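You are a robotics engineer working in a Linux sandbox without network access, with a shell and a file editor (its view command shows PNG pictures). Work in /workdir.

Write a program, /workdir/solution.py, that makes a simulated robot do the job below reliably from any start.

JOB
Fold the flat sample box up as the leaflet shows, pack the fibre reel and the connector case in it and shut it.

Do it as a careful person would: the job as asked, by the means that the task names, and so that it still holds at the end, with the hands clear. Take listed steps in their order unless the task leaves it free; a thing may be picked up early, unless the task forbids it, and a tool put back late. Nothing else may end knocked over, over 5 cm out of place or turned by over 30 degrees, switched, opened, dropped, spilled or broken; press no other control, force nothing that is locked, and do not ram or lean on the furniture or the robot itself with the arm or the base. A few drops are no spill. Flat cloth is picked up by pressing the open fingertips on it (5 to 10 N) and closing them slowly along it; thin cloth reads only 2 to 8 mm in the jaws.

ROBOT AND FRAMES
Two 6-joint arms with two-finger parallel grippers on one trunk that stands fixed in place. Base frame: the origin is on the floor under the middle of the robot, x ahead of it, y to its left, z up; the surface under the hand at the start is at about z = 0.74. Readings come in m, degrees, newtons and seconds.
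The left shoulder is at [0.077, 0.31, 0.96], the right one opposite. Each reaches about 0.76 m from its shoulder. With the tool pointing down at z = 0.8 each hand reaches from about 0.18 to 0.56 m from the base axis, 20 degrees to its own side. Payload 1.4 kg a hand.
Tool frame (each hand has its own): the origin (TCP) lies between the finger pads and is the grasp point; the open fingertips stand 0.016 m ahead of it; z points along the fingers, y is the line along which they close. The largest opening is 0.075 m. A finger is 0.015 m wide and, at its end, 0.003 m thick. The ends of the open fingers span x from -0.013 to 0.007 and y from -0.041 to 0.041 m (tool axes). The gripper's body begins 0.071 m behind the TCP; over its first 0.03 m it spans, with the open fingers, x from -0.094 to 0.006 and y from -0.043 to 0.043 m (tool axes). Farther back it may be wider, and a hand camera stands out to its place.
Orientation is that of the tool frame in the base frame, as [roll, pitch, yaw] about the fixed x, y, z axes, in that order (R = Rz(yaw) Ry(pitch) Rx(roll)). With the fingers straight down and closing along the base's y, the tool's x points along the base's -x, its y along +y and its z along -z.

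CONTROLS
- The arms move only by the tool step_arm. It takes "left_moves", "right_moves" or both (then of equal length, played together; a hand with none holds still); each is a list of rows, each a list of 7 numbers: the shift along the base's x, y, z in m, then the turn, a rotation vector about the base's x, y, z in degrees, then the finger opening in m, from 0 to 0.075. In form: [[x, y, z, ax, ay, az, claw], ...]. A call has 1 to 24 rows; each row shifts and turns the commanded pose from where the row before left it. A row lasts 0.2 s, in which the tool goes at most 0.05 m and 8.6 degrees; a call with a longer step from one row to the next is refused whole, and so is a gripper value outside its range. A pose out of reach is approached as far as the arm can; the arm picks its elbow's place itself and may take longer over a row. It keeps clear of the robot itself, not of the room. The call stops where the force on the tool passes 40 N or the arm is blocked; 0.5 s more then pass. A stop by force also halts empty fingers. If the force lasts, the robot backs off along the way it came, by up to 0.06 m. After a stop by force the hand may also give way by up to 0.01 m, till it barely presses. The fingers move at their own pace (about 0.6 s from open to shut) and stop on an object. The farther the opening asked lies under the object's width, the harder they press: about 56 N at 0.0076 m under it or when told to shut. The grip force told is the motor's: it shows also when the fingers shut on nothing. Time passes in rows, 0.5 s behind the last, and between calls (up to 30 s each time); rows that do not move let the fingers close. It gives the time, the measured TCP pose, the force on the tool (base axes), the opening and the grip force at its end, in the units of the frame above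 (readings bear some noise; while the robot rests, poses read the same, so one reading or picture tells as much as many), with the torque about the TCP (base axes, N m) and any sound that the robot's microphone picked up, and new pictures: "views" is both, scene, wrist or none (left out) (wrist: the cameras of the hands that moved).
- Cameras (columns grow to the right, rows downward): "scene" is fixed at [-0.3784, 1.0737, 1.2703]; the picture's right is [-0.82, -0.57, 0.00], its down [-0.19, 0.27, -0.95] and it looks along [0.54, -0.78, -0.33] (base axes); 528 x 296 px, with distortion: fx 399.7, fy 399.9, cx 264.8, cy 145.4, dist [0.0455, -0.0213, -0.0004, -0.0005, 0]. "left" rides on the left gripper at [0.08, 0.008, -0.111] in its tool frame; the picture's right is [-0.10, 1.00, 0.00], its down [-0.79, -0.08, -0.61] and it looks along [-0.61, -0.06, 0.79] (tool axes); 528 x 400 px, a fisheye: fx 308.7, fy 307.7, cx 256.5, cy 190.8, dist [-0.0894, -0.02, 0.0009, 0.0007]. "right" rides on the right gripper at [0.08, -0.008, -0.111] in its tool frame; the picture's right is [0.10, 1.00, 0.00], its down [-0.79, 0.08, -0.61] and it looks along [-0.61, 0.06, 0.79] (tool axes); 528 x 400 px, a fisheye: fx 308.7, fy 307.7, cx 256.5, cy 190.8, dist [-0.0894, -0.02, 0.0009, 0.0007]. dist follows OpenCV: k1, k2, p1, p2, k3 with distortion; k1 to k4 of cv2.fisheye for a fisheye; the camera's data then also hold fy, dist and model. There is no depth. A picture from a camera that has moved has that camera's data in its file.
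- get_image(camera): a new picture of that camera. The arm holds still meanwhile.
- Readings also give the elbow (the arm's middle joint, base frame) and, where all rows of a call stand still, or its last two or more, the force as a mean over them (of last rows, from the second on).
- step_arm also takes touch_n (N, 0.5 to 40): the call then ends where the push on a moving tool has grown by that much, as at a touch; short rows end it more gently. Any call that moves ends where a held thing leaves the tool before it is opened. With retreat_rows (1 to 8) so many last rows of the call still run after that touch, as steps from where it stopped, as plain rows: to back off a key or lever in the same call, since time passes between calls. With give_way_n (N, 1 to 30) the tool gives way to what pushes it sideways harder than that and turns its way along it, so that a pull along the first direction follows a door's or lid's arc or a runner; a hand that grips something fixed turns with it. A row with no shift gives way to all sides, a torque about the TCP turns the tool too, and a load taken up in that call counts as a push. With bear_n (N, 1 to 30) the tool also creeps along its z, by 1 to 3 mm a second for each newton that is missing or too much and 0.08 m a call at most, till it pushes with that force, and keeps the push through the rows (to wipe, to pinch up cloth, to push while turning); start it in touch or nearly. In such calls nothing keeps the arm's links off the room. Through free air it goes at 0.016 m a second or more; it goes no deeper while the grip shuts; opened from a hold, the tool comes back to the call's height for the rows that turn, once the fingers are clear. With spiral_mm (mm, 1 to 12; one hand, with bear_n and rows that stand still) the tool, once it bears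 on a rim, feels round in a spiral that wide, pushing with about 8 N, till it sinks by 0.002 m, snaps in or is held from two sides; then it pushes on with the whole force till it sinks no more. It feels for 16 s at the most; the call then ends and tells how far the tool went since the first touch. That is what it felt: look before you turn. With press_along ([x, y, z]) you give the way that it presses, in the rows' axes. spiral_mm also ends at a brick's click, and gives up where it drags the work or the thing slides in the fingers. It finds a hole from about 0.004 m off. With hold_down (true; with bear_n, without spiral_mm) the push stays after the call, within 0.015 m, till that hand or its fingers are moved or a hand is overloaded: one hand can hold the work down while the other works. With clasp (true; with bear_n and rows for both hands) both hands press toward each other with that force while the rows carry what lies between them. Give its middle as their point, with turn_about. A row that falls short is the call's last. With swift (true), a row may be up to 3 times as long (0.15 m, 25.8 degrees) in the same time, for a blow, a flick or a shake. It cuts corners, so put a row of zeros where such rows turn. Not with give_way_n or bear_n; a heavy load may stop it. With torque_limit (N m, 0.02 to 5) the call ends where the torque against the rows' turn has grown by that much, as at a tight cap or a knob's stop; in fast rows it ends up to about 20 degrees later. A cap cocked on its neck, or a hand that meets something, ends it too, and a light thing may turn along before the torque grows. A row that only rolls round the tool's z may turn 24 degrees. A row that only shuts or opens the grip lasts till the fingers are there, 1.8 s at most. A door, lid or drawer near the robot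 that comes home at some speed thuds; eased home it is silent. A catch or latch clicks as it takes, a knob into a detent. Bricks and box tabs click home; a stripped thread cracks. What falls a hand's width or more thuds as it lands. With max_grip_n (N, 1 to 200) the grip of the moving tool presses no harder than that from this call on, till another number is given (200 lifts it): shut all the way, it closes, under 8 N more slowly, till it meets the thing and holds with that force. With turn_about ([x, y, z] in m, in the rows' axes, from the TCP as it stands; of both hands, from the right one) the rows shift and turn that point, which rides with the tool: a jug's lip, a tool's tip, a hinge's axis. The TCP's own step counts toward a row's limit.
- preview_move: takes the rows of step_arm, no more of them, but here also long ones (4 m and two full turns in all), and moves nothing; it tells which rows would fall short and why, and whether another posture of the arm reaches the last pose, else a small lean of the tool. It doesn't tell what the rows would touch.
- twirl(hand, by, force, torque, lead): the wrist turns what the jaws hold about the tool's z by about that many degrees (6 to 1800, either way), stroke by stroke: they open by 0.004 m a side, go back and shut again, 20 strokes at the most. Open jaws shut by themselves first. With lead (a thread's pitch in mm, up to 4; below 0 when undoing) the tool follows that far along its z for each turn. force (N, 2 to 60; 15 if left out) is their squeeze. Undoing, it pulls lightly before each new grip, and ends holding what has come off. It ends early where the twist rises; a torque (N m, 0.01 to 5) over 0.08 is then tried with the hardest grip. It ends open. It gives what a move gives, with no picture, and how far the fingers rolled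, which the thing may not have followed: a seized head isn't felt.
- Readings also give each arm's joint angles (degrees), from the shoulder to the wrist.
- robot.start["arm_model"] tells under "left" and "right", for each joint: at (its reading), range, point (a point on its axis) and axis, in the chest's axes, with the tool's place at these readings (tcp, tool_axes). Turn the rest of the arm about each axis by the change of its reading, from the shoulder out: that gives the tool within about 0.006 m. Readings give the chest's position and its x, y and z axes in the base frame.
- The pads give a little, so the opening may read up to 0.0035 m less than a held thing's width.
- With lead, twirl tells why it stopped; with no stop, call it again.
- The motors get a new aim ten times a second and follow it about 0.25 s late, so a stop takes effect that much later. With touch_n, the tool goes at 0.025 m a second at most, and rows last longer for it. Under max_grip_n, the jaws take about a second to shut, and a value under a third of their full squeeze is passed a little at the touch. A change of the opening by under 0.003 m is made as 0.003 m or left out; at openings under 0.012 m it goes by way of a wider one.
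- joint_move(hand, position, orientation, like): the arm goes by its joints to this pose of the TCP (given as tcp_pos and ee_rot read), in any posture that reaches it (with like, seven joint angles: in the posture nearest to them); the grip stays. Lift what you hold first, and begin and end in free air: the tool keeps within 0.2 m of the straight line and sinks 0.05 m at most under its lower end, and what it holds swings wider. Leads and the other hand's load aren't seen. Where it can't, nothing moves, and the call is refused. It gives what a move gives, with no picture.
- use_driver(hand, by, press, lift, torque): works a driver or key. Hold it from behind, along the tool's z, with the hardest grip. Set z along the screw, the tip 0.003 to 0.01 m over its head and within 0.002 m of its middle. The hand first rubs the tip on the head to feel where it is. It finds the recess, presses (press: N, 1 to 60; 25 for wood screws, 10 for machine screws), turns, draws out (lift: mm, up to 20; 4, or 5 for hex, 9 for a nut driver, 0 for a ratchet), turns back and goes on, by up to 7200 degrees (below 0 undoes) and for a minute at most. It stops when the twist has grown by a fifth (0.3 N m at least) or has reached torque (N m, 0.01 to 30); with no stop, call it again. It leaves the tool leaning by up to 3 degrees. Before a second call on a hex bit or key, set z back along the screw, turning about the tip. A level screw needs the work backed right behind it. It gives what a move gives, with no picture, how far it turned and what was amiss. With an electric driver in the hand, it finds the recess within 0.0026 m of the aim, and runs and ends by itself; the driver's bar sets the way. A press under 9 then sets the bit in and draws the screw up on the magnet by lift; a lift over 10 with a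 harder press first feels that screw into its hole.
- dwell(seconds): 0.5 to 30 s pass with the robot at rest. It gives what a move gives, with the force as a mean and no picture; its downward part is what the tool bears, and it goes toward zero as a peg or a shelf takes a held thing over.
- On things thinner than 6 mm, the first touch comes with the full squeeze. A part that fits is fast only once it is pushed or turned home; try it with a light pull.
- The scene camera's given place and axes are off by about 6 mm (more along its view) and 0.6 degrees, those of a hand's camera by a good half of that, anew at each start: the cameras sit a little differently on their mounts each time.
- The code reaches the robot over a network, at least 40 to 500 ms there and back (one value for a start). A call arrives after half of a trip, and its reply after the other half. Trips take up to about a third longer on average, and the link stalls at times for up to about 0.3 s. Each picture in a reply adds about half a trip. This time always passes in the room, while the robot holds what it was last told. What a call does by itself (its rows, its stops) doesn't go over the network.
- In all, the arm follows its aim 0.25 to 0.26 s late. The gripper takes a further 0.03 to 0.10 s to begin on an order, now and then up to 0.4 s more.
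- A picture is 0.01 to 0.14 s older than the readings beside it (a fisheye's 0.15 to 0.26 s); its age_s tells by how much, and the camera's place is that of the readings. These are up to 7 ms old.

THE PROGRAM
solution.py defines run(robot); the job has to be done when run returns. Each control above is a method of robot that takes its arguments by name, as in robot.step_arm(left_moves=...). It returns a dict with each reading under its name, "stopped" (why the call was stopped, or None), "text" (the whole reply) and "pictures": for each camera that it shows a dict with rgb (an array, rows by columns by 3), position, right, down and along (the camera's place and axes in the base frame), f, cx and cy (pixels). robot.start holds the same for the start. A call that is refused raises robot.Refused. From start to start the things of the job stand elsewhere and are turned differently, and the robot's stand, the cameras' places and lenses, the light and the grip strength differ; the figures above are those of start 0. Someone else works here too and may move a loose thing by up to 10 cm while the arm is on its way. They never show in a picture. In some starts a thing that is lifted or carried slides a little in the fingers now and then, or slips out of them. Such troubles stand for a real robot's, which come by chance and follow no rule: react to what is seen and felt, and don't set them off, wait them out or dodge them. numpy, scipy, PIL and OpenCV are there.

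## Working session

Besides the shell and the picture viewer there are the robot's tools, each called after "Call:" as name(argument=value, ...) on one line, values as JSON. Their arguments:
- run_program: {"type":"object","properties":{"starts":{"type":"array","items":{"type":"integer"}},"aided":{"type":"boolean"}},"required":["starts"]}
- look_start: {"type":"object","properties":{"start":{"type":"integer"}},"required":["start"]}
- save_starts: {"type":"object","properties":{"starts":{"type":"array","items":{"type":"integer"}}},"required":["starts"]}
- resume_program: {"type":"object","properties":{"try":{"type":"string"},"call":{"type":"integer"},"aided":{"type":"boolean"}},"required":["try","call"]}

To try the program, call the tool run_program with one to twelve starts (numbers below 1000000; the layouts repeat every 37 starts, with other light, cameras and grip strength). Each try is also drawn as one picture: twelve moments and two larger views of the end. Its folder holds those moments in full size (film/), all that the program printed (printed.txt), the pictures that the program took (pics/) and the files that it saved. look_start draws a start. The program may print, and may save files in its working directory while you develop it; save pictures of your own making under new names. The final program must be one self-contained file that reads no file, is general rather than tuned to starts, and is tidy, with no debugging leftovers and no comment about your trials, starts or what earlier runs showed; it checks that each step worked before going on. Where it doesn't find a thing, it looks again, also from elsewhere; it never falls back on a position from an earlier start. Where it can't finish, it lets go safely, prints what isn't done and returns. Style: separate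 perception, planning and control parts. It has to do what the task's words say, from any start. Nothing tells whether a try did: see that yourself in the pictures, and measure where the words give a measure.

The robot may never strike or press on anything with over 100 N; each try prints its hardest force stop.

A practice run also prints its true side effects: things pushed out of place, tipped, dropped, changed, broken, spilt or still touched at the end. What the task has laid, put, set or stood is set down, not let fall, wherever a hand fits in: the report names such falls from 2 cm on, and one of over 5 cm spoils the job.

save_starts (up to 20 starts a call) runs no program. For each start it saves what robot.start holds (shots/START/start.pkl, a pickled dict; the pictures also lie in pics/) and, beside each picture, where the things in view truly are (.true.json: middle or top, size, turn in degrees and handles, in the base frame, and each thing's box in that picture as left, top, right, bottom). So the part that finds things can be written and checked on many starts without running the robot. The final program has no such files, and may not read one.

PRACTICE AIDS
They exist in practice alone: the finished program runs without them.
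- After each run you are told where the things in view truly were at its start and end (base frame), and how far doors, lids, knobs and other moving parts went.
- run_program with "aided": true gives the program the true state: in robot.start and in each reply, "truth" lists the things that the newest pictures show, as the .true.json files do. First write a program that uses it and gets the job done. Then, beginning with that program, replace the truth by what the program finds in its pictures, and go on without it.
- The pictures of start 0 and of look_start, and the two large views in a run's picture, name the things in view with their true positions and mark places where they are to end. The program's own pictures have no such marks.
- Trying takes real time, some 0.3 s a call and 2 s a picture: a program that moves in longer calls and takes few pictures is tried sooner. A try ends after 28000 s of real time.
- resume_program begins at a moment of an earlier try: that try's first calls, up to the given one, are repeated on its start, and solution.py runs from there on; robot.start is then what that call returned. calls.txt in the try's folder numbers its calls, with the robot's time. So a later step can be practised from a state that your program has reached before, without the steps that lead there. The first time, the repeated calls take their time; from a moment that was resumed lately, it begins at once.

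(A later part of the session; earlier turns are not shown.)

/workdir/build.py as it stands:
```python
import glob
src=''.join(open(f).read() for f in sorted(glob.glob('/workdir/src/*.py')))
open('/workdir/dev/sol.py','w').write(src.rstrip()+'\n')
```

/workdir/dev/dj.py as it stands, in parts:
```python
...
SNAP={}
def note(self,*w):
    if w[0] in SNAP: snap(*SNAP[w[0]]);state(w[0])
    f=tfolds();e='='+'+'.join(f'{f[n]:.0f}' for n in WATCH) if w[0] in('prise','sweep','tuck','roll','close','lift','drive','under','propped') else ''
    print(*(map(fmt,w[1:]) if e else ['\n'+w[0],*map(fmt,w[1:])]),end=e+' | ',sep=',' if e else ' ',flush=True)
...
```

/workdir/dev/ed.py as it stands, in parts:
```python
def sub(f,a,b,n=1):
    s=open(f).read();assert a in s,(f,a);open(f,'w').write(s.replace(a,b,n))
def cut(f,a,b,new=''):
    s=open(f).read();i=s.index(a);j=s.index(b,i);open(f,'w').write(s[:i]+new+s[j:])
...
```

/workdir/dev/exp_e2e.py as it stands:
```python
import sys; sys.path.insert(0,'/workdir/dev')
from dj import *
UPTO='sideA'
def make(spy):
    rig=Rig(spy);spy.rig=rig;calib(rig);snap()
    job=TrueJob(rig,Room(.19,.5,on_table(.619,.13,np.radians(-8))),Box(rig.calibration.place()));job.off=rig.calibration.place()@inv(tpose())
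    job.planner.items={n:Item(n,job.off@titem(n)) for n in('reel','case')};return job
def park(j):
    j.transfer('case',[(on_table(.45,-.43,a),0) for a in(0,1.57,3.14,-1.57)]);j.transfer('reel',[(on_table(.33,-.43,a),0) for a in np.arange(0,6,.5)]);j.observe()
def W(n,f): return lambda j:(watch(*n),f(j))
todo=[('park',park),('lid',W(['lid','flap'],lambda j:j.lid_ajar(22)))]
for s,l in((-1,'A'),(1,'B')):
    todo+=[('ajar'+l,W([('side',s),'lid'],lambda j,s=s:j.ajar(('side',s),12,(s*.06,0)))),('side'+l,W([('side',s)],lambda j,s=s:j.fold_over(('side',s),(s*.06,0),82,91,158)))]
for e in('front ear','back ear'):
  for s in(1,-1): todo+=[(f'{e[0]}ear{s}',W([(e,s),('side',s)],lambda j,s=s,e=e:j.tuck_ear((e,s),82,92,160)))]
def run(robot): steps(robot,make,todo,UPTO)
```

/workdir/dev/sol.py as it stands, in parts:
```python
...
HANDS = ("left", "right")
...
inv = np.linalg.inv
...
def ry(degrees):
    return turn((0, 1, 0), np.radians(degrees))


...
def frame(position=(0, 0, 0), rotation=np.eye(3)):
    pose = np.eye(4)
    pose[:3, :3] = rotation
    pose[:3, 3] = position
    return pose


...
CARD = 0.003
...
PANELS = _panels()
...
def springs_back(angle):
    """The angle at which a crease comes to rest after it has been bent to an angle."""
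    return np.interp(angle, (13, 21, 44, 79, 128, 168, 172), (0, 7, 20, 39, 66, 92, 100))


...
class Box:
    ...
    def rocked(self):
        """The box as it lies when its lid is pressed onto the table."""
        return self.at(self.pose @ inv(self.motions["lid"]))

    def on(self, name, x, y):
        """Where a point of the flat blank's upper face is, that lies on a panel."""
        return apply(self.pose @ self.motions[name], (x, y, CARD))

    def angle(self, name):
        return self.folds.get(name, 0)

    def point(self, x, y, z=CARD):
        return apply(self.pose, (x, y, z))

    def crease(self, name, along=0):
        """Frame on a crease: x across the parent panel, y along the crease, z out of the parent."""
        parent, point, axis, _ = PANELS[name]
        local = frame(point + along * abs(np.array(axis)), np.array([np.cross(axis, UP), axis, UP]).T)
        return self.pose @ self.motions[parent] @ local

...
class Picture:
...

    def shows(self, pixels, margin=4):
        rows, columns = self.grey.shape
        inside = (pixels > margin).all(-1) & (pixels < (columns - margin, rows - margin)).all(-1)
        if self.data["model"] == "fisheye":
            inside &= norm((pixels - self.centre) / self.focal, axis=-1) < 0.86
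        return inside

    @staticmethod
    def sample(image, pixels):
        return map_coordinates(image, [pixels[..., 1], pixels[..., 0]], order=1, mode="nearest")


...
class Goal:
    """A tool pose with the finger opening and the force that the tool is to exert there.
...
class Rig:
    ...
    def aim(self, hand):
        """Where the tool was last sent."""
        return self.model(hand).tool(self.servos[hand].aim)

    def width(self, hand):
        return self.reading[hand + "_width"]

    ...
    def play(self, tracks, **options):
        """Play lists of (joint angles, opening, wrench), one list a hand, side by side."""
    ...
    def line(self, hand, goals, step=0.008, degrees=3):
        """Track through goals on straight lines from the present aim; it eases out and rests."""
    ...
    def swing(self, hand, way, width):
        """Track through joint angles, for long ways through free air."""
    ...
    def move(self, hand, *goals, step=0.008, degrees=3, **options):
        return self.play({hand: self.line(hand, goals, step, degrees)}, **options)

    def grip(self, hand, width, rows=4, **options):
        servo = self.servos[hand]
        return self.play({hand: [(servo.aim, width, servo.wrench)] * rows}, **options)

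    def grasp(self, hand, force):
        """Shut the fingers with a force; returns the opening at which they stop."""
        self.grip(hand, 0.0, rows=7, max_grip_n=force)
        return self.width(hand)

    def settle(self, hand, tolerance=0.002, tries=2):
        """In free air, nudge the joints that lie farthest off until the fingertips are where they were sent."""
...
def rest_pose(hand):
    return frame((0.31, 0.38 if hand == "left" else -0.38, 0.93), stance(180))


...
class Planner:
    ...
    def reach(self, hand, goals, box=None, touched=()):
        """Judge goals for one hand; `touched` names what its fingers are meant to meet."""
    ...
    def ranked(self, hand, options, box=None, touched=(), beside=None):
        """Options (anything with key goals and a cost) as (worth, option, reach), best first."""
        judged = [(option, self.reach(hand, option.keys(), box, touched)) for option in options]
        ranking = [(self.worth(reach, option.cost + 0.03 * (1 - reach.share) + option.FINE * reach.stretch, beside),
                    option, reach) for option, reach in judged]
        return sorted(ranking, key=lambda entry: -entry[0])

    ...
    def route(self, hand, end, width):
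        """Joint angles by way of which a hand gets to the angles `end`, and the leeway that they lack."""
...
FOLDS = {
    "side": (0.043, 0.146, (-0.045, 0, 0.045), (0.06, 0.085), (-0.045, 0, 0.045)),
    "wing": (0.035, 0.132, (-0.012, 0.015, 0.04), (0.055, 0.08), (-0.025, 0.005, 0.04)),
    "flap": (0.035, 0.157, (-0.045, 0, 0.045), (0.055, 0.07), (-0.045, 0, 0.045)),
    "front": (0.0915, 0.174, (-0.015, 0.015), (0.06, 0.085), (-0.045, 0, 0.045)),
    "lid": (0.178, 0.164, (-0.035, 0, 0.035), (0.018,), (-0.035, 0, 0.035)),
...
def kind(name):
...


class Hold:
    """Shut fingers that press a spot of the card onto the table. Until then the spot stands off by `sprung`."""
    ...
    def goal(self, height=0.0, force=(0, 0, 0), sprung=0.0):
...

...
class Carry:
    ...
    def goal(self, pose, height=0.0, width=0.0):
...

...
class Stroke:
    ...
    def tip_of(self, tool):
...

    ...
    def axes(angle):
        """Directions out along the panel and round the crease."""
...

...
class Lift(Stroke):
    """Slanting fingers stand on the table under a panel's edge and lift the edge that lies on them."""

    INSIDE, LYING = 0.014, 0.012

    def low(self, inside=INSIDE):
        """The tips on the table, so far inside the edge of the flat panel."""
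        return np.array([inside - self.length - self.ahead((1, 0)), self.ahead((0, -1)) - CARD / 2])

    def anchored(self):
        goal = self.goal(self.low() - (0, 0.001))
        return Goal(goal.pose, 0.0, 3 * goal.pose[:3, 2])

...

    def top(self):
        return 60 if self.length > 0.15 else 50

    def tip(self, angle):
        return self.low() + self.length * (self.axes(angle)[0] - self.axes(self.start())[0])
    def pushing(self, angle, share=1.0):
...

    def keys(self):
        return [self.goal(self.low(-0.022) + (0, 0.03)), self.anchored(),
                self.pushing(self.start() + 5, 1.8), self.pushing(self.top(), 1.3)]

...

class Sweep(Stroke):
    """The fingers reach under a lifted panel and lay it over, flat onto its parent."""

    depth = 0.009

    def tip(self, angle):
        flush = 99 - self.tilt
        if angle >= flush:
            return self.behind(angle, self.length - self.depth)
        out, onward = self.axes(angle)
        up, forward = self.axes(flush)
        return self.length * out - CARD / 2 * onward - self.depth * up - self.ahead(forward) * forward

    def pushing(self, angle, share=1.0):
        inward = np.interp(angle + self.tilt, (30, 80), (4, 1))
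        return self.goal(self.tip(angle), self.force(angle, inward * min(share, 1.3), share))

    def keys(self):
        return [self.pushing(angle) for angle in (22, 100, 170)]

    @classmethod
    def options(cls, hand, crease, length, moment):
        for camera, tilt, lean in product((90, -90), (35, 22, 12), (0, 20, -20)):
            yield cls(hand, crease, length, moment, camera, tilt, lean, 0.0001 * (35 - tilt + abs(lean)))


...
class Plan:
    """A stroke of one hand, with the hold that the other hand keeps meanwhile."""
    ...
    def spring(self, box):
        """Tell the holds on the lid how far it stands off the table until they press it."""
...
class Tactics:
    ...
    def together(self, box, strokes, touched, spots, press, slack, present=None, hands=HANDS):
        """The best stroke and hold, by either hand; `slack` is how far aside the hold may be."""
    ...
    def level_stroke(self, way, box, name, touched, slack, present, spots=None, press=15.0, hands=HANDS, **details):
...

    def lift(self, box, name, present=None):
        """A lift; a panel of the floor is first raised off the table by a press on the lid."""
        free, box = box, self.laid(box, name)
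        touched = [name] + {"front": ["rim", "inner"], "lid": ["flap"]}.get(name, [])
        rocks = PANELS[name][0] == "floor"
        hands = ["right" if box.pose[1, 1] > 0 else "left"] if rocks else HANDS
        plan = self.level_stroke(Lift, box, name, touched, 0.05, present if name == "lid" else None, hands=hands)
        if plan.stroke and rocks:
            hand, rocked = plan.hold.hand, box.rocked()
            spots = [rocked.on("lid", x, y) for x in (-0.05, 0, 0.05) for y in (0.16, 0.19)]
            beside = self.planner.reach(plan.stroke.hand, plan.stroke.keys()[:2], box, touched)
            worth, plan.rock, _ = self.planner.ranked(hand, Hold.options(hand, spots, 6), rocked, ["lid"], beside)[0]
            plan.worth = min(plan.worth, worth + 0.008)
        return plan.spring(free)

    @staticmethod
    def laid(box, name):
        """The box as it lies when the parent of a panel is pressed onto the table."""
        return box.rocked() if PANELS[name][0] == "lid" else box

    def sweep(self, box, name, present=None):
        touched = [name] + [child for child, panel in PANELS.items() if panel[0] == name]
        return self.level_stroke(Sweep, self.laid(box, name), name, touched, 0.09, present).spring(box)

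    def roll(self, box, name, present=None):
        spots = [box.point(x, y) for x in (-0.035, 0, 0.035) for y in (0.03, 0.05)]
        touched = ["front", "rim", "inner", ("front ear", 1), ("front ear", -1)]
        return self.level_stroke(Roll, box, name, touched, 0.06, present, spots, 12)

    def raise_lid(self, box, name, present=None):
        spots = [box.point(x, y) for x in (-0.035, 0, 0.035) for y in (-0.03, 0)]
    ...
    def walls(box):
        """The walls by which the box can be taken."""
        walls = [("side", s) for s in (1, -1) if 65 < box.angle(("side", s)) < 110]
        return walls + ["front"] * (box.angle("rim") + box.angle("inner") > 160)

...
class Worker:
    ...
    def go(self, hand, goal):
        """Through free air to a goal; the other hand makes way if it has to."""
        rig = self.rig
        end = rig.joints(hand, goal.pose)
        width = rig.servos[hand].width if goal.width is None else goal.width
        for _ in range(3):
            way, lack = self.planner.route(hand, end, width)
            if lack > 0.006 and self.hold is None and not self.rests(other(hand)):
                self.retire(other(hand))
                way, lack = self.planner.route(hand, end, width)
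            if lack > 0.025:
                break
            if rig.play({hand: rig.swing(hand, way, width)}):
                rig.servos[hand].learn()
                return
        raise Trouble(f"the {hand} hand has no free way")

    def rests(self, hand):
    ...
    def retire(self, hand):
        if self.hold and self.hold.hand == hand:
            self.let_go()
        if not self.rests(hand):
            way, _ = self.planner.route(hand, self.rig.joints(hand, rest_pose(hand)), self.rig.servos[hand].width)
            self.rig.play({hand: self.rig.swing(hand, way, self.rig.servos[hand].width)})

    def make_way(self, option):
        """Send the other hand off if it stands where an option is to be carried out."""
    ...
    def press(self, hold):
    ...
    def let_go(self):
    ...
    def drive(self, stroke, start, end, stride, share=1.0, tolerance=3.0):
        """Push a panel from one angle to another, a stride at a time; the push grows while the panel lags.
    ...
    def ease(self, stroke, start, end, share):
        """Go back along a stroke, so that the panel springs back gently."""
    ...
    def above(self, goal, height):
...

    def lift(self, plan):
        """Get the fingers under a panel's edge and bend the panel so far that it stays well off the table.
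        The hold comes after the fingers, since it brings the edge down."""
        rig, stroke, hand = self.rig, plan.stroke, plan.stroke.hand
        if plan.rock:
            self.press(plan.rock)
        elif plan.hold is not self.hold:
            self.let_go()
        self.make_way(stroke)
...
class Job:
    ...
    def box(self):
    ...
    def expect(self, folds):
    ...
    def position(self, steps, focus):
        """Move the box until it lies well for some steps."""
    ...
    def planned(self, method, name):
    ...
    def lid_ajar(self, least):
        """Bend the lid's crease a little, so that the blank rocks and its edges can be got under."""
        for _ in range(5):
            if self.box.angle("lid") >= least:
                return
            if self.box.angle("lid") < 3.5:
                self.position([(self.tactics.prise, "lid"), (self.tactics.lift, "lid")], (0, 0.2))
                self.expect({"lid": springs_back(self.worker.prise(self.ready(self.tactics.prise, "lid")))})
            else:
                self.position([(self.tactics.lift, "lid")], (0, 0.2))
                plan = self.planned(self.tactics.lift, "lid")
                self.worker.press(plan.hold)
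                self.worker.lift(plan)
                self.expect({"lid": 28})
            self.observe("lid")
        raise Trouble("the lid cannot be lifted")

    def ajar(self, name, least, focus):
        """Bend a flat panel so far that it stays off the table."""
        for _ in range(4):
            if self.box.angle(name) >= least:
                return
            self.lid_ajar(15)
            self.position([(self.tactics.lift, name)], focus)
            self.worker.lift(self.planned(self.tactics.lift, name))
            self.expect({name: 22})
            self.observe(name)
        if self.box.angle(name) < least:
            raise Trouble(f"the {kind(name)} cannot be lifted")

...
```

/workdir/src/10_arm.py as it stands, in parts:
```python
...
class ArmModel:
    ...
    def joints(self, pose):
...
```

```bash
cd /workdir; ls runs | tail -3; cat runs/053_start1/printed.txt | cut -c1-1500; cat dev/h.py; cat dev/v.py; cat dev/study2.py
```

```text
051_start1
052_start1
053_start1
resumed 040_start1/ck_park.pkl

position 11 None | 
plan lid 11 Prise:l(-90,-1,0)@[0.39 0.19] Hold:r@[0.39 0.17]z[0.1 0.4] None | 
land [-7.9  2.4] [0.4 3.1] | 7,5,-1=5+1 | 17,15,-2=15+2 | 26,24,-3=24+2 | 
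[63] obs lid=7 flap=1 [0.434 0.067] -2.9 tilt 0 
position 11 None | 
plan lid 15 Lift:l(-90,35,0)@[0.39 0.19] Hold:r@[0.39 0.17]z[0.1 0.4] None | [-4.9  2.9]=6+1 | [-4.9  2.9]=6+1 | 22,21,3,12=23+2 | 39,40,1,16=42+2 | 55,55,1,11=57+2 | 60,60,1,8=62+2 | 
[74] obs lid=26 flap=2 [0.434 0.067] -2.9 tilt 0 
CK lid call 74

position 9 Drag:l@[0.42 0.12]z[ 0. -0.] | 
[81] obs lid=22 flap=2 [0.484 0.153] -2.4 tilt 0 
plan ('side', -1) 17 Lift:r(-90,35,0)@[0.38 0.12] Hold:l@[0.44 0.16]z[-0.1 -0.2] Hold:l@[0.43 0.32]z[-0.1 -0.2] | [-3.2  0.6]=0+13 | =0+18 | [-3.   0.8]=0+20 | 28,52,8,12=-0+20 | 
[95] obs lid=20 flap=1 [0.494 0.154] -0.5 tilt 0 
position 10 None | 
plan ('side', -1) 17 Lift:r(-90,35,0)@[0.39 0.11] Hold:l@[0.45 0.16]z[-0.1 -0.2] Hold:l@[0.43 0.32]z[-0.1 -0.2] | [-2.3  0.6]=-0+14 | =0+18 | [-2.4  0.7]=18+19 | 28,18,2,12=18+19 | 30,18,1,16=18+19 | 30,23,1,21=23+19 | 35,25,1,24=25+19 | 37,36,1,27=36+19 | 46,58,1,27=60+19 | 
[114] obs lid=19 flap=1 sL=29 sR=1 beR=1 [0.499 0.155] 0.1 tilt 0 
CK ajarA call 114

position 11 Drag:l@[0.49 0.21]z[ 0.1 -0. ] |   !! 116 None ['right row 4 (row 4: the arm would meet the other arm; short by 0.004 m and 0.0 degrees)']

[124] obs lid=22 flap=1 sL=29 sR=1 beR=1 [0.457 0.025] -0.6 tilt 0 
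plan ('side', -1) 15 Sweep:r(-90,22,20)@[ 0.36 -0.02] Hold:l@[0.42 0.07]z[-0.1 -0.4] None |   !! 127 None ["right row 13 (row 13: the arm would meet the robot's body; short by 0.009 m and 2.0 degrees)"]
48,50,1,10=48 | 65,59,1,9=56 | 67,60,1,11=58 | 69,62,1,13=60 | 94,80,1,13=78 | 112,105,3,19=102 | 137,136,4,25=134 | 152,142,6,26=140 | 158,146,6,30=143 | 158,148,6,30=145 | 158,148,6,30=146 | 158,148,6,30=146 | 158,150,6,30=147 | 
[148] obs lid=22 flap=1 sL=86 feL=-12 beL=-12 sR=1 beR=1 [0.457 0.024] 0.0 tilt 0 
CK sideA call 148
import sys,os,glob,pickle,time,traceback
import numpy as np
import sol
from sol import *
np.set_printoptions(suppress=True,linewidth=200,precision=4)
SHORT={'left side':'sL','right side':'sR','left front ear':'feL','right front ear':'feR','left back ear':'beL','right back ear':'beR','front wall':'fr','wall top':'rim','inner wall':'in','back wall':'bk','lid':'lid','lid flap':'flap','left lid wing':'wL','right lid wing':'wR'}
class Spy:
    def __init__(s,robot): s.r=robot;s.start=robot.start;s.Refused=robot.Refused;s.n=0;s.log=[];s.last=robot.start;s.truth={};s.note(robot.start)
    def note(s,r):
        s.fresh={t['name']:t for t in r.get('truth',[])};s.truth.update(s.fresh)
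    nbad=0
    def bad(s,r):
        print('  !!',s.n,r.get('stopped'),[l[:5]+l[58:220] for l in r['text'].split('\n') if 'out of reach' in l]);s.nbad+=1
        if s.nbad>s.maxbad: raise SystemExit('too many')
    maxbad=6
    def __getattr__(s,name):
        def call(**kw):
            r=getattr(s.r,name)(**kw);s.n+=1;s.note(r)
            if 'left_tcp_pos' in r and name!='preview_move': s.last=r
            rig=getattr(s,'__dict__').get('rig')
            s.log.append((s.n,name,kw,{k:v for k,v in r.items() if k!='pictures' or True},{h:(v.aim.copy(),v.q.copy(),rig.model(h).errors.copy(),v.play.copy()) for h,v in rig.servos.items()} if rig else None))
            if r.get('stopped') or ('out of reach' in r.get('text','') and name!='preview_move'): s.bad(r)
            for k in r:
                if 'sound' in k or 'heard' in k: print('  ~~',s.n,k,r[k])
            return r
        return call
SPY=None
def st(label=''):
    T=SPY.fresh;o=[f"{SHORT[n[16:]]}={t['now']:.0f}" for n,t in sorted(T.items()) if n[16:] in SHORT and abs(t['now'])>.6]
    b=T.get('flat sample box')
    print(f'[{SPY.n}] {label}:',' '.join(o),'|',(b['centre'],b['yaw'],b['tilt']) if b else '',flush=True)
def truebox():
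    import common;return common.boxpose(SPY.fresh if 'flat sample box' in SPY.fresh else SPY.truth)
def ck(obj,label):
    rig=obj if isinstance(obj,Rig) else obj.rig
    r=rig.robot;rig.robot=None
    pickle.dump((SPY.n,SPY.last['time_s'],SPY.last['left_tcp_pos'],SPY.last['right_tcp_pos'],obj,SPY.truth),open(f'ck_{label}.pkl','wb'));rig.robot=r
    print(f'CK {label} call {SPY.n}',flush=True)
def begin(robot):
    global SPY
    SPY=Spy(robot)
    if robot.start['time_s']==0: return SPY,None,None
    for f in sorted(glob.glob('/workdir/runs/*/ck_*.pkl'),reverse=True):
        try: n,t,l,r,obj,T=pickle.load(open(f,'rb'))
        except Exception: continue
        if 'left_tcp_pos' in robot.start and abs(t-robot.start['time_s'])<3 and np.allclose(l,robot.start['left_tcp_pos'],atol=3e-4) and np.allclose(r,robot.start['right_tcp_pos'],atol=3e-4):
            SPY.n=n;SPY.truth={**T,**SPY.truth};rig=obj if isinstance(obj,Rig) else obj.rig;rig.robot=SPY;SPY.rig=rig
            print('resumed',f[14:]);return SPY,obj,os.path.basename(f)[3:-4]
    raise SystemExit('no checkpoint')
def finish(): pickle.dump(SPY.log,open('log.pkl','wb'))
def snap(*cams):
    for c in cams or('scene',): SPY.get_image(camera=c)
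"""v.py RUN [last N | names...]: montage of a run's pictures to /tmp/v.png"""
import sys,glob,cv2,numpy as np
run=glob.glob(f'/workdir/runs/{int(sys.argv[1]):03d}_*')[0]
a=sys.argv[2:];cam=[x for x in a if x in('left','right','scene','film')];num=[x for x in a if x.lstrip('-').isdigit()];opt=dict(x.split('=') for x in a if '=' in x)
fs=sorted(glob.glob(run+('/film/*.png' if 'film' in cam else '/pics/*.png')))
if cam and 'film' not in cam: fs=[f for f in fs if any(c in f.split('/')[-1] for c in cam)]
if len(num)==1 and int(num[0])<0: fs=fs[int(num[0]):]
elif num: fs=[fs[int(i)] for i in num]
W=int(opt.get('w',528));n=int(opt.get('n',3));ims=[]
for f in fs:
    im=cv2.imread(f)
    if 'crop' in opt and ('scene' in f or 'film' in f): x0,y0,x1,y1=map(int,opt['crop'].split(','));im=im[y0:y1,x0:x1]
    im=(255*(im/255.)**.8).astype(np.uint8);im=cv2.resize(im,(W,int(im.shape[0]*W/im.shape[1])),interpolation=cv2.INTER_CUBIC)
    cv2.putText(im,f.split('/')[-1][:-4],(3,14),0,.5,(0,0,255),1);ims.append(im)
rows=[]
for i in range(0,len(ims),n):
    r=ims[i:i+n];H=max(x.shape[0] for x in r);r=[np.pad(x,((0,H-x.shape[0]),(0,0),(0,0))) for x in r];r+=[r[0]*0]*(n-len(r));rows.append(np.hstack(r))
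cv2.imwrite('/tmp/v.png',np.vstack(rows));print(len(fs),rows[0].shape)
from sol import *
import time,sys
np.set_printoptions(suppress=True,linewidth=200,precision=3)
class FakeRig:
    m={h:ArmModel(h) for h in HANDS}
    def model(s,h): return s.m[h]
def desc(p): return '-' if p.stroke is None else f"{p.worth*1000:.0f}:{p.stroke.hand[0]}"+(f"({p.stroke.camera},{p.stroke.tilt},{p.stroke.lean})" if isinstance(p.stroke,Stroke) else '')
def dry(box,room):
    P=Planner(FakeRig(),room,box);T=Tactics(P);seq=[]
    n=-1 if box.pose[0,0]>0 else 1
    seq+=[([(T.prise,'lid'),(T.lift,'lid')],(0,.2),{'lid':20})]
    for s in(n,-n): seq+=[([(T.lift,('side',s))],(s*.06,0),{('side',s):20}),([(T.sweep,('side',s))],(s*.06,0),{('side',s):88})]
    for e,y in(('front ear',-.07),('back ear',.07)): seq+=[([(T.tuck,(e,s))],(s*.06,y),{(e,s):88}) for s in(1,-1)]
    seq+=[([(T.lift,'front')],(0,-.06),{'front':20}),([(T.roll,'front')],(0,-.06),{'front':90,'rim':90,'inner':90})]
    for s in(1,-1): seq+=[([(T.lift,('wing',s))],(s*.06,.2),{('wing',s):20}),([(T.sweep,('wing',s))],(s*.06,.2),{('wing',s):100})]
    seq+=[([(T.lift,'flap')],(0,.24),{'flap':20}),([(T.sweep,'flap')],(0,.24),{'flap':100}),([(T.raise_lid,'back')],(0,.12),{'back':45,'lid':8})]
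    for steps,focus,f in seq:
        t=time.time();w,m=T.place_for(P.box,steps,focus)
        if m is not None: P.box=P.box.at(m.poses[-1] if isinstance(m,Carry) else frame(m.shift)@P.box.pose)
        print(steps[0][0].__name__,steps[0][1],f'{w*1000:.0f}',(type(m).__name__,m.hand[0]) if m else 'stay',P.box.pose[:2,3],round(np.degrees(heading(P.box.pose))),*[desc(a(P.box,n)) for a,n in steps],f'{time.time()-t:.1f}s',flush=True)
        P.box=P.box.folded(f)
if __name__=='__main__':
    dry(Box(on_table(.43,.07,-.05)),Room(.19,.5,on_table(.619,.13,np.radians(-8))))
```

```bash
cd /workdir
cat dev/ed.py; cat > /tmp/e.py <<'E'
import sys; sys.path.insert(0,'/workdir/dev')
from ed import *
sub(W,'''class Sweep(Stroke):''','''class Pinch(Stroke):
    """Slanting open fingers go round a panel's edge, shut on it and turn it up.

    The crease may in turn be raised round the next one, which lies `root` beyond it."""

    DEPTH, FORK = 0.016, 0.06

    def __init__(self, *arguments, start, turn, root):
        super().__init__(*arguments)
        self.start, self.turn, self.root = start, turn, root
        self.aligned = 90 - self.tilt

    def span(self, angle):
        """The opening at which the upper fingertip touches the panel while its edge lies on the lower finger."""
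        slant = np.radians(max(self.aligned - angle, 0))
        return self.DEPTH * np.tan(slant) + CARD / np.cos(slant)

    def forked(self, angle, width, short=0.0):
        """The lower finger at the edge, or so far short of it."""
        (up, across), (out, onward) = self.axes(self.aligned), self.axes(angle)
        tip = self.length * out - CARD / 2 * onward - self.DEPTH * up + width / 2 * across - (short, 0)
        return Goal(self.goal(tip).pose, width)

    def turned(self, share, width=0.0, back=0.0):
        pivot = self.crease @ frame((self.root, 0, 0))
        pose = self.forked(self.aligned, CARD).pose @ frame((0, 0, -back))
        return Goal(pivot @ frame((0, 0, 0), ry(share * self.turn)) @ inv(pivot) @ pose, width)

    def keys(self):
        return [self.forked(self.start, self.FORK, 0.03), self.forked(self.start, self.FORK),
                self.turned(0), self.turned(1)]

    @classmethod
    def options(cls, hand, crease, length, start, root):
        for camera, tilt, lean, end in product((90, -90), (45, 35), (0, 17, -17), (105, 85)):
            yield cls(hand, crease, length, 0, camera, tilt, lean, 0.0001 * (45 - tilt + abs(lean) + (105 - end) / 2),
                      start=start, turn=end + tilt - 90, root=root)


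class Sweep(Stroke):''')
cut(S,'    def lift(self, box, name, present=None):','''    @staticmethod
    def laid''','''    def lift(self, box, name, present=None):
        return self.level_stroke(Lift, box, name, ["lid", "flap"], 0.05, present)

    def pinch(self, box, name, present=None):
        """A pinch. A panel of the floor is first raised off the table by a press on the lid,
        and then let down on the lower finger. The front wall is taken by the inner wall."""
        length, _, alongs, levers, asides = FOLDS[kind(name)]
        panel, root, touched = ("inner", 0.0498, ["rim", "inner"]) if name == "front" else (name, 0, [])
        rocks = PANELS[name][0] == "floor"
        start = np.degrees(np.arcsin(0.017 / (length - root))) if rocks else box.angle(name)

        def strokes(hand):
            return [option for along in alongs
                    for option in Pinch.options(hand, box.crease(panel, along), length - root, start, root)]

        if not rocks:
            return max((Plan(*self.planner.ranked(hand, strokes(hand), box, [name, "lid"])[0][:2]) for hand in HANDS),
                       key=lambda plan: plan.worth)
        hands = ["right" if box.pose[1, 1] > 0 else "left"]
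        spots = [box.rocked().on("lid", x, y) for x in (-0.05, 0, 0.05) for y in (0.16, 0.19)]
        plan = self.together(box, strokes, [name] + touched, spots, 6, 1.0, None, hands)
        plan.rock, plan.hold = plan.hold, None
        if plan.stroke and root:
            hand, spots = plan.rock.hand, [box.point(x, y) for x in asides for y in (-0.01, 0.02)]
            beside = self.planner.reach(plan.stroke.hand, plan.stroke.keys()[2:], box, [name] + touched)
            worth, plan.hold, _ = self.planner.ranked(hand, Hold.options(hand, spots, 12), box, ["lid"], beside)[0]
            plan.worth = min(plan.worth, worth + 0.004)
        return plan.spring(box)

''')
sub(S,'''if 65 < box.angle(("side", s)) < 110]''','''if 35 < box.angle(("side", s)) < 110]''')
cut(A,'    def lift(self, plan):','    def note(self','''    def lift(self, stroke):
        """Get the fingers under the lid's edge and bend the lid so far that it stays well off the table."""
        rig, hand = self.rig, stroke.hand
        self.go(hand, stroke.goal(stroke.low(-0.025) + (0, 0.05)))
        rig.move(hand, stroke.goal(stroke.low(-0.016) + (0, 0.011)), stroke.goal(stroke.low(0.007) + (0, 0.009)))
        rig.settle(hand, 0.003)
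        rig.move(hand, stroke.goal(stroke.low() + (0, 0.001)), stroke.anchored(), step=0.004)
        reached, share = self.drive(stroke, stroke.start(), stroke.TOP, 18, 1.2)
        self.ease(stroke, reached, springs_back(reached) - 2, share)
        clear = np.maximum(stroke.tip_of(rig.aim(hand)) - (0.022, 0), (-1, stroke.low()[1] + 0.008))
        rig.move(hand, stroke.goal(clear), stroke.goal(clear + (-0.008, 0.035)))

    def pinch(self, plan):
        """Take a panel by its edge and turn it up."""
        rig, stroke, hand = self.rig, plan.stroke, plan.stroke.hand
        self.let_go()
        if plan.rock:
            self.press(plan.rock)
        self.make_way(stroke)
        ready = stroke.forked(stroke.start, stroke.FORK, 0.035)
        self.go(hand, self.above(ready, 0.045))
        rig.move(hand, ready, stroke.forked(stroke.start, stroke.FORK))
        rig.settle(hand)
        self.note("under")
        self.let_go()
        self.note("propped")
        angles = np.linspace(stroke.start, stroke.aligned - 18, 3)
        rig.move(hand, *[stroke.forked(angle, max(stroke.span(angle), 0.013)) for angle in angles],
                 step=0.005, max_grip_n=25)
        rig.play({hand: [(q, 0.0, wrench) for q, _, wrench in rig.line(hand, [stroke.turned(0)] * 3, 0.003)]})
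        thickness = rig.grasp(hand, 25)
        self.note("pinch", 10000 * thickness)
        if thickness > 0.001:
            if plan.hold:
                self.press(plan.hold)
            rig.move(hand, *[stroke.turned(share) for share in np.linspace(0, 1, 6)], degrees=4)
            self.note("pinch", 10000 * rig.width(hand))
            rig.move(hand, *[stroke.turned(share) for share in np.linspace(1, 0.3, 5)], degrees=5)
        rig.grip(hand, 0.03)
        rig.move(hand, Goal(rig.aim(hand) @ frame((0, 0, -0.04))), step=0.012)

''')
sub(W,'''    def top(self):
        return 60 if self.length > 0.15 else 50

''','')
sub(W,'INSIDE, LYING = 0.014, 0.012','INSIDE, LYING, TOP = 0.014, 0.012, 60')
sub(W,'self.pushing(self.top(), 1.3)','self.pushing(self.TOP, 1.3)')
sub(J,'''                plan = self.planned(self.tactics.lift, "lid")
                self.worker.press(plan.hold)
                self.worker.lift(plan)
''','''                self.worker.lift(self.ready(self.tactics.lift, "lid"))
''')
sub(J,'''            self.position([(self.tactics.lift, name)], focus)
            self.worker.lift(self.planned(self.tactics.lift, name))
            self.expect({name: 22})''','''            self.position([(self.tactics.pinch, name)], focus)
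            self.worker.pinch(self.planned(self.tactics.pinch, name))
            self.expect({name: 48})''')
sub(W,'"side": (0.043, 0.146, (-0.045, 0, 0.045)','"side": (0.043, 0.146, (-0.04, 0, 0.03)')
sub(A,'''        if not self.rests(hand):
            way, _ = self.planner.route(hand, self.rig.joints(hand, rest_pose(hand)), self.rig.servos[hand].width)
            self.rig.play({hand: self.rig.swing(hand, way, self.rig.servos[hand].width)})''','''        for _ in range(3):
            if not self.rests(hand):
                way, _ = self.planner.route(hand, self.rig.joints(hand, rest_pose(hand)), self.rig.servos[hand].width)
                self.rig.play({hand: self.rig.swing(hand, way, self.rig.servos[hand].width)})''')
sub('dev/dj.py',"'lift','drive'","'lift','pinch','drive'")
sub('dev/study2.py',"(T.lift,('side',s))],(s*.06,0),{('side',s):20}","(T.pinch,('side',s))],(s*.06,0),{('side',s):48}")
sub('dev/study2.py',"(T.lift,'front')","(T.pinch,'front')")
sub('dev/study2.py',"(T.lift,('wing',s))],(s*.06,.2),{('wing',s):20}","(T.pinch,('wing',s))],(s*.06,.2),{('wing',s):48}")
sub('dev/study2.py',"(T.lift,'flap')],(0,.24),{'flap':20}","(T.pinch,'flap')],(0,.24),{'flap':48}")
E
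python3 /tmp/e.py && python3 build.py && cd dev && python3 study2.py
```

```text
def sub(f,a,b,n=1):
    s=open(f).read();assert a in s,(f,a);open(f,'w').write(s.replace(a,b,n))
def cut(f,a,b,new=''):
    s=open(f).read();i=s.index(a);j=s.index(b,i);open(f,'w').write(s[:i]+new+s[j:])
import glob
H,ARM,HULL,B,SEE,CAL,C,P,W,S,A,J=[(glob.glob(f'/workdir/src/{n}_*.py')+[''])[0] for n in '00 10 15 20 30 40 50 60 62 64 70 80'.split()]
prise lid 11 stay [0.43 0.07] -3 12:l(-90,-1,0) 9:l(-90,35,0) 0.4s
pinch ('side', -1) 10 ('Drag', 'l') [ 0.44  -0.053] -3 13:r(-90,35,-17) 2.7s
sweep ('side', -1) 18 stay [ 0.44  -0.053] -3 16:l(90,22,20) 1.2s
pinch ('side', 1) 10 ('Carry', 'l') [0.338 0.062] -45 17:r(90,45,17) 3.9s
sweep ('side', 1) 19 stay [0.338 0.062] -45 17:r(90,35,20) 0.6s
tuck ('front ear', 1) 15 ('Carry', 'l') [0.32 0.09] 0 15:r(-25,0,-12) 1.4s
tuck ('front ear', -1) 14 ('Carry', 'l') [0.44 0.09] 0 15:r(25,0,-12) 1.2s
tuck ('back ear', 1) 15 ('Carry', 'l') [ 0.32 -0.05] 0 17:l(-25,0,0) 0.7s
tuck ('back ear', -1) 14 ('Carry', 'r') [ 0.44 -0.05] 0 17:l(25,0,0) 1.3s
pinch front 18 stay [ 0.44 -0.05] 0 16:r(90,45,0) 1.0s
roll front 20 stay [ 0.44 -0.05] 0 18:r(90,14,0) 0.5s
pinch ('wing', 1) 8 ('Carry', 'r') [ 0.449 -0.164] 45 13:l(-90,45,17) 6.9s
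sweep ('wing', 1) 19 stay [ 0.449 -0.164] 45 17:l(-90,35,20) 0.7s
pinch ('wing', -1) 14 ('Carry', 'r') [ 0.44 -0.18] 0 14:r(-90,35,0) 1.4s
sweep ('wing', -1) 13 ('Carry', 'r') [ 0.47 -0.18] 0 14:l(90,35,20) 2.9s
pinch flap 14 stay [ 0.47 -0.18] 0 12:l(-90,45,17) 0.4s
sweep flap 18 stay [ 0.47 -0.18] 0 16:l(-90,35,0) 0.7s
raise_lid back 12 ('Carry', 'r') [ 0.38 -0.1 ] 0 13:l(-90,25,18) 0.9s
```

```bash
cd /workdir; sed -i "s/UPTO='sideA'/UPTO='sideB'/; s/82,91,158/82,91,146/" dev/exp_e2e.py; cp dev/exp_e2e.py solution.py; cat >> solution.py <<'E'
SNAP['propped']=('scene',)
E
```

```text
(no output)
```

Call:
resume_program(try="053_start1", call=74, aided=true)

```text
start 1: the program ran to its end; ended at 381 s after 94 calls; force stops 0; side effects: none; picture: runs/054_start1/film.png
truly, at the start (base frame, m): flat sample box middle [0.434, 0.067, 0.741], turned -3.0 degrees; fibre reel middle [0.481, -0.137, 0.753], turned -35.0 degrees; flat sample box inside top [0.435, 0.068, 0.743], turned -3.0 degrees; connector case middle [0.465, -0.249, 0.752], turned 51.0 degrees; flat sample box left side middle [0.326, 0.072, 0.741], turned to 0.0 degrees (shut 90.0, open 0.0); flat sample box left back ear middle [0.332, 0.17, 0.741], turned to 0.0 degrees (shut 90.0, open 0.0); flat sample box back wall middle [0.44, 0.165, 0.741], turned to -0.0 degrees (shut 90.0, open 0.0); flat sample box left front ear middle [0.321, -0.028, 0.741], turned to -0.0 degrees (shut 90.0, open 0.0); flat sample box left lid wing middle [0.347, 0.266, 0.741], turned to 0.0 degrees (shut 90.0, open 0.0); flat sample box front wall middle [0.429, -0.032, 0.741], turned to -0.0 degrees (shut 90.0, open 0.0); flat sample box lid middle [0.445, 0.258, 0.741], turned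 to 0.0 degrees (shut 90.0, open 0.0); flat sample box wall top middle [0.428, -0.056, 0.741], turned to -0.0 degrees (shut 90.0, open 0.0); flat sample box inner wall middle [0.427, -0.081, 0.741], turned to 0.0 degrees (shut 90.0, open 0.0); flat sample box right side middle [0.542, 0.061, 0.741], turned to 0.0 degrees (shut 90.0, open 0.0); flat sample box right back ear middle [0.547, 0.158, 0.741], turned to 0.0 degrees (shut 90.0, open 0.0); flat sample box lid flap middle [0.449, 0.346, 0.741], turned to 0.0 degrees (shut 90.0, open 0.0)
truly, at the end (base frame, m): flat sample box middle [0.477, -0.048, 0.742], turned 4.0 degrees; fibre reel middle [0.34, -0.428, 0.753], turned 0.0 degrees; flat sample box inside top [0.477, -0.046, 0.744], turned 4.0 degrees; connector case middle [0.282, -0.385, 0.752], turned 0.0 degrees; flat sample box left lid wing middle [0.364, 0.136, 0.762], turned to 0.1 degrees (shut 90.0, open 0.0); flat sample box lid middle [0.463, 0.14, 0.761], turned to 17.2 degrees (shut 90.0, open 0.0); flat sample box left side middle [0.369, -0.056, 0.742], turned to 0.2 degrees (shut 90.0, open 0.0); flat sample box left back ear middle [0.362, 0.041, 0.743], turned to 0.0 degrees (shut 90.0, open 0.0); flat sample box back wall middle [0.469, 0.05, 0.742], turned to -1.9 degrees (shut 90.0, open 0.0); flat sample box left front ear middle [0.377, -0.156, 0.742], turned to 0.5 degrees (shut 90.0, open 0.0); flat sample box lid flap middle [0.456, 0.225, 0.785], turned to 1.3 degrees (shut 90.0, open 0.0); flat sample box right lid wing middle [0.56, 0.15, 0.762], turned to 0.0 degrees (shut 90.0, open 0.0); flat sample box front wall middle [0.484, -0.146, 0.742], turned to 0.2 degrees (shut 90.0, open 0.0); flat sample box right back ear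 middle [0.577, 0.058, 0.743], turned to 1.4 degrees (shut 90.0, open 0.0); flat sample box wall top middle [0.486, -0.171, 0.742], turned to 0.1 degrees (shut 90.0, open 0.0); flat sample box inner wall middle [0.488, -0.195, 0.742], turned to 0.0 degrees (shut 90.0, open 0.0)
truly, parts that move: flat sample box left side turns from 90 (shut) to 0 (open) degrees: 0 at the start, -1 to 0.2 on the way, 0.2 at the end; flat sample box left back ear turns from 90 (shut) to 0 (open) degrees: 0 at the start, 0 to 0 on the way, 0 at the end; flat sample box back wall turns from 90 (shut) to 0 (open) degrees: -0 at the start, -3.9 to -0 on the way, -1.9 at the end; flat sample box left front ear turns from 90 (shut) to 0 (open) degrees: -0 at the start, -0 to 0.5 on the way, 0.5 at the end; flat sample box left lid wing turns from 90 (shut) to 0 (open) degrees: 0 at the start, 0 to 0.1 on the way, 0.1 at the end; flat sample box front wall turns from 90 (shut) to 0 (open) degrees: -0 at the start, -0 to 0.2 on the way, 0.2 at the end; flat sample box lid turns from 90 (shut) to 0 (open) degrees: 0 at the start, 0 to 61.9 on the way, 17.2 at the end; flat sample box wall top turns from 90 (shut) to 0 (open) degrees: -0 at the start, -0 to 0.1 on the way, 0.1 at the end
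resumed 053_start1/ck_lid.pkl

position 14 Drag:l@[0.42 0.12]z[ 0. -0.] | 
[81] obs lid=23 flap=2 [0.462 0.012] -2.2 tilt 0 
plan ('side', -1) 17 Pinch:r(-90,35,0)@[ 0.36 -0.02] None Hold:l@[0.4  0.18]z[-0.1 -0.2] | =0+13 | 
[90] propped bk=-2 lid=18 flap=1 [0.463 0.011] -1.8 tilt 4 =0+18 | 10=0+19 | 
[96] obs bk=-2 lid=19 flap=1 beR=1 [0.474 0.01 ] -3.0 tilt 0 
position 13 None | 
plan ('side', -1) 17 Pinch:r(-90,35,0)@[ 0.37 -0.02] None Hold:l@[0.42 0.18]z[-0.1 -0.2] | =-1+3 | 
[105] propped bk=-2 lid=9 flap=1 sL=-1 beR=1 [0.485 0.012] 0.1 tilt 0 =-1+9 | 0=-1+10 | 
[111] obs bk=-1 lid=10 flap=1 sL=-1 beR=1 [0.484 0.012] 0.0 tilt 0 
position 16 Drag:l@[0.47 0.07]z[ 0. -0.] | 
[118] obs lid=13 flap=1 beR=1 [ 0.411 -0.089] 2.2 tilt 0 
plan lid 18 Lift:l(-90,45,0)@[0.36 0.03] Hold:r@[0.36 0.01]z[0.1 0.1] None | 22,23,1,12=0+25 | 41,42,1,7=0+43 | 55,54,1,3=0+55 | 60,59,1,7=0+61 | 
[131] obs lid=24 flap=1 beR=1 [ 0.411 -0.089] 1.9 tilt 0 
position 11 Drag:l@[ 0.4  -0.04]z[ 0. -0.] | 
[138] obs lid=21 flap=1 beR=1 [ 0.452 -0.052] 1.3 tilt 0 
plan ('side', -1) 12 Pinch:r(-90,35,0)@[ 0.35 -0.05] None Hold:l@[0.38 0.14]z[-0.1 -0.2] | =0+15 | 
[147] propped bk=-2 lid=16 flap=1 beR=2 [ 0.453 -0.052] 1.0 tilt 4 =0+16 | 0=0+18 | 
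[153] obs bk=-2 lid=18 flap=1 beR=1 [ 0.466 -0.049] 1.8 tilt 0 
position 20 None | 
plan ('side', -1) 18 Pinch:r(-90,35,0)@[ 0.37 -0.09] None Hold:l@[0.4  0.11]z[-0.1 -0.2] | =0+13 | 
[162] propped bk=-2 lid=17 flap=1 beR=1 [ 0.474 -0.048] 3.9 tilt 0 =0+17 | 0=0+17 | 
[168] obs bk=-2 lid=17 flap=1 beR=1 [ 0.477 -0.048] 4.5 tilt 0 Traceback (most recent call last):
  File "solution.py", line 10, in <lambda>
    def W(n,f): return lambda j:(watch(*n),f(j))
                                           ~^^^
  File "solution.py", line 13, in <lambda>
    todo+=[('ajar'+l,W([('side',s),'lid'],lambda j,s=s:j.ajar(('side',s),12,(s*.06,0)))),('side'+l,W([('side',s)],lambda j,s=s:j.fold_over(('side',s),(s*.06,0),82,91,146)))]
                                                       ~~~~~~^^^^^^^^^^^^^^^^^^^^^^^^^
  File "/workdir/dev/sol.py", line 1974, in ajar
    raise Trouble(f"the {kind(name)} cannot be lifted")
sol.Trouble: the side cannot be lifted
```

```bash
cd /workdir; ls runs/054_start1/pics | head -30 | tr '\n' ' '; python3 dev/v.py 54 scene n=3 w=600 crop=120,60,400,240
```

```text
099_scene.json 099_scene.png 108_scene.json 108_scene.png 118_scene.json 118_scene.png 124_scene.json 124_scene.png 134_scene.json 134_scene.png 140_scene.json 140_scene.png 148_scene.json 148_scene.png 163_scene.json 163_scene.png 171_scene.json 171_scene.png 181_scene.json 181_scene.png 187_scene.json 187_scene.png 196_scene.json 196_scene.png 202_scene.json 202_scene.png 13 (385, 1800, 3)
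```

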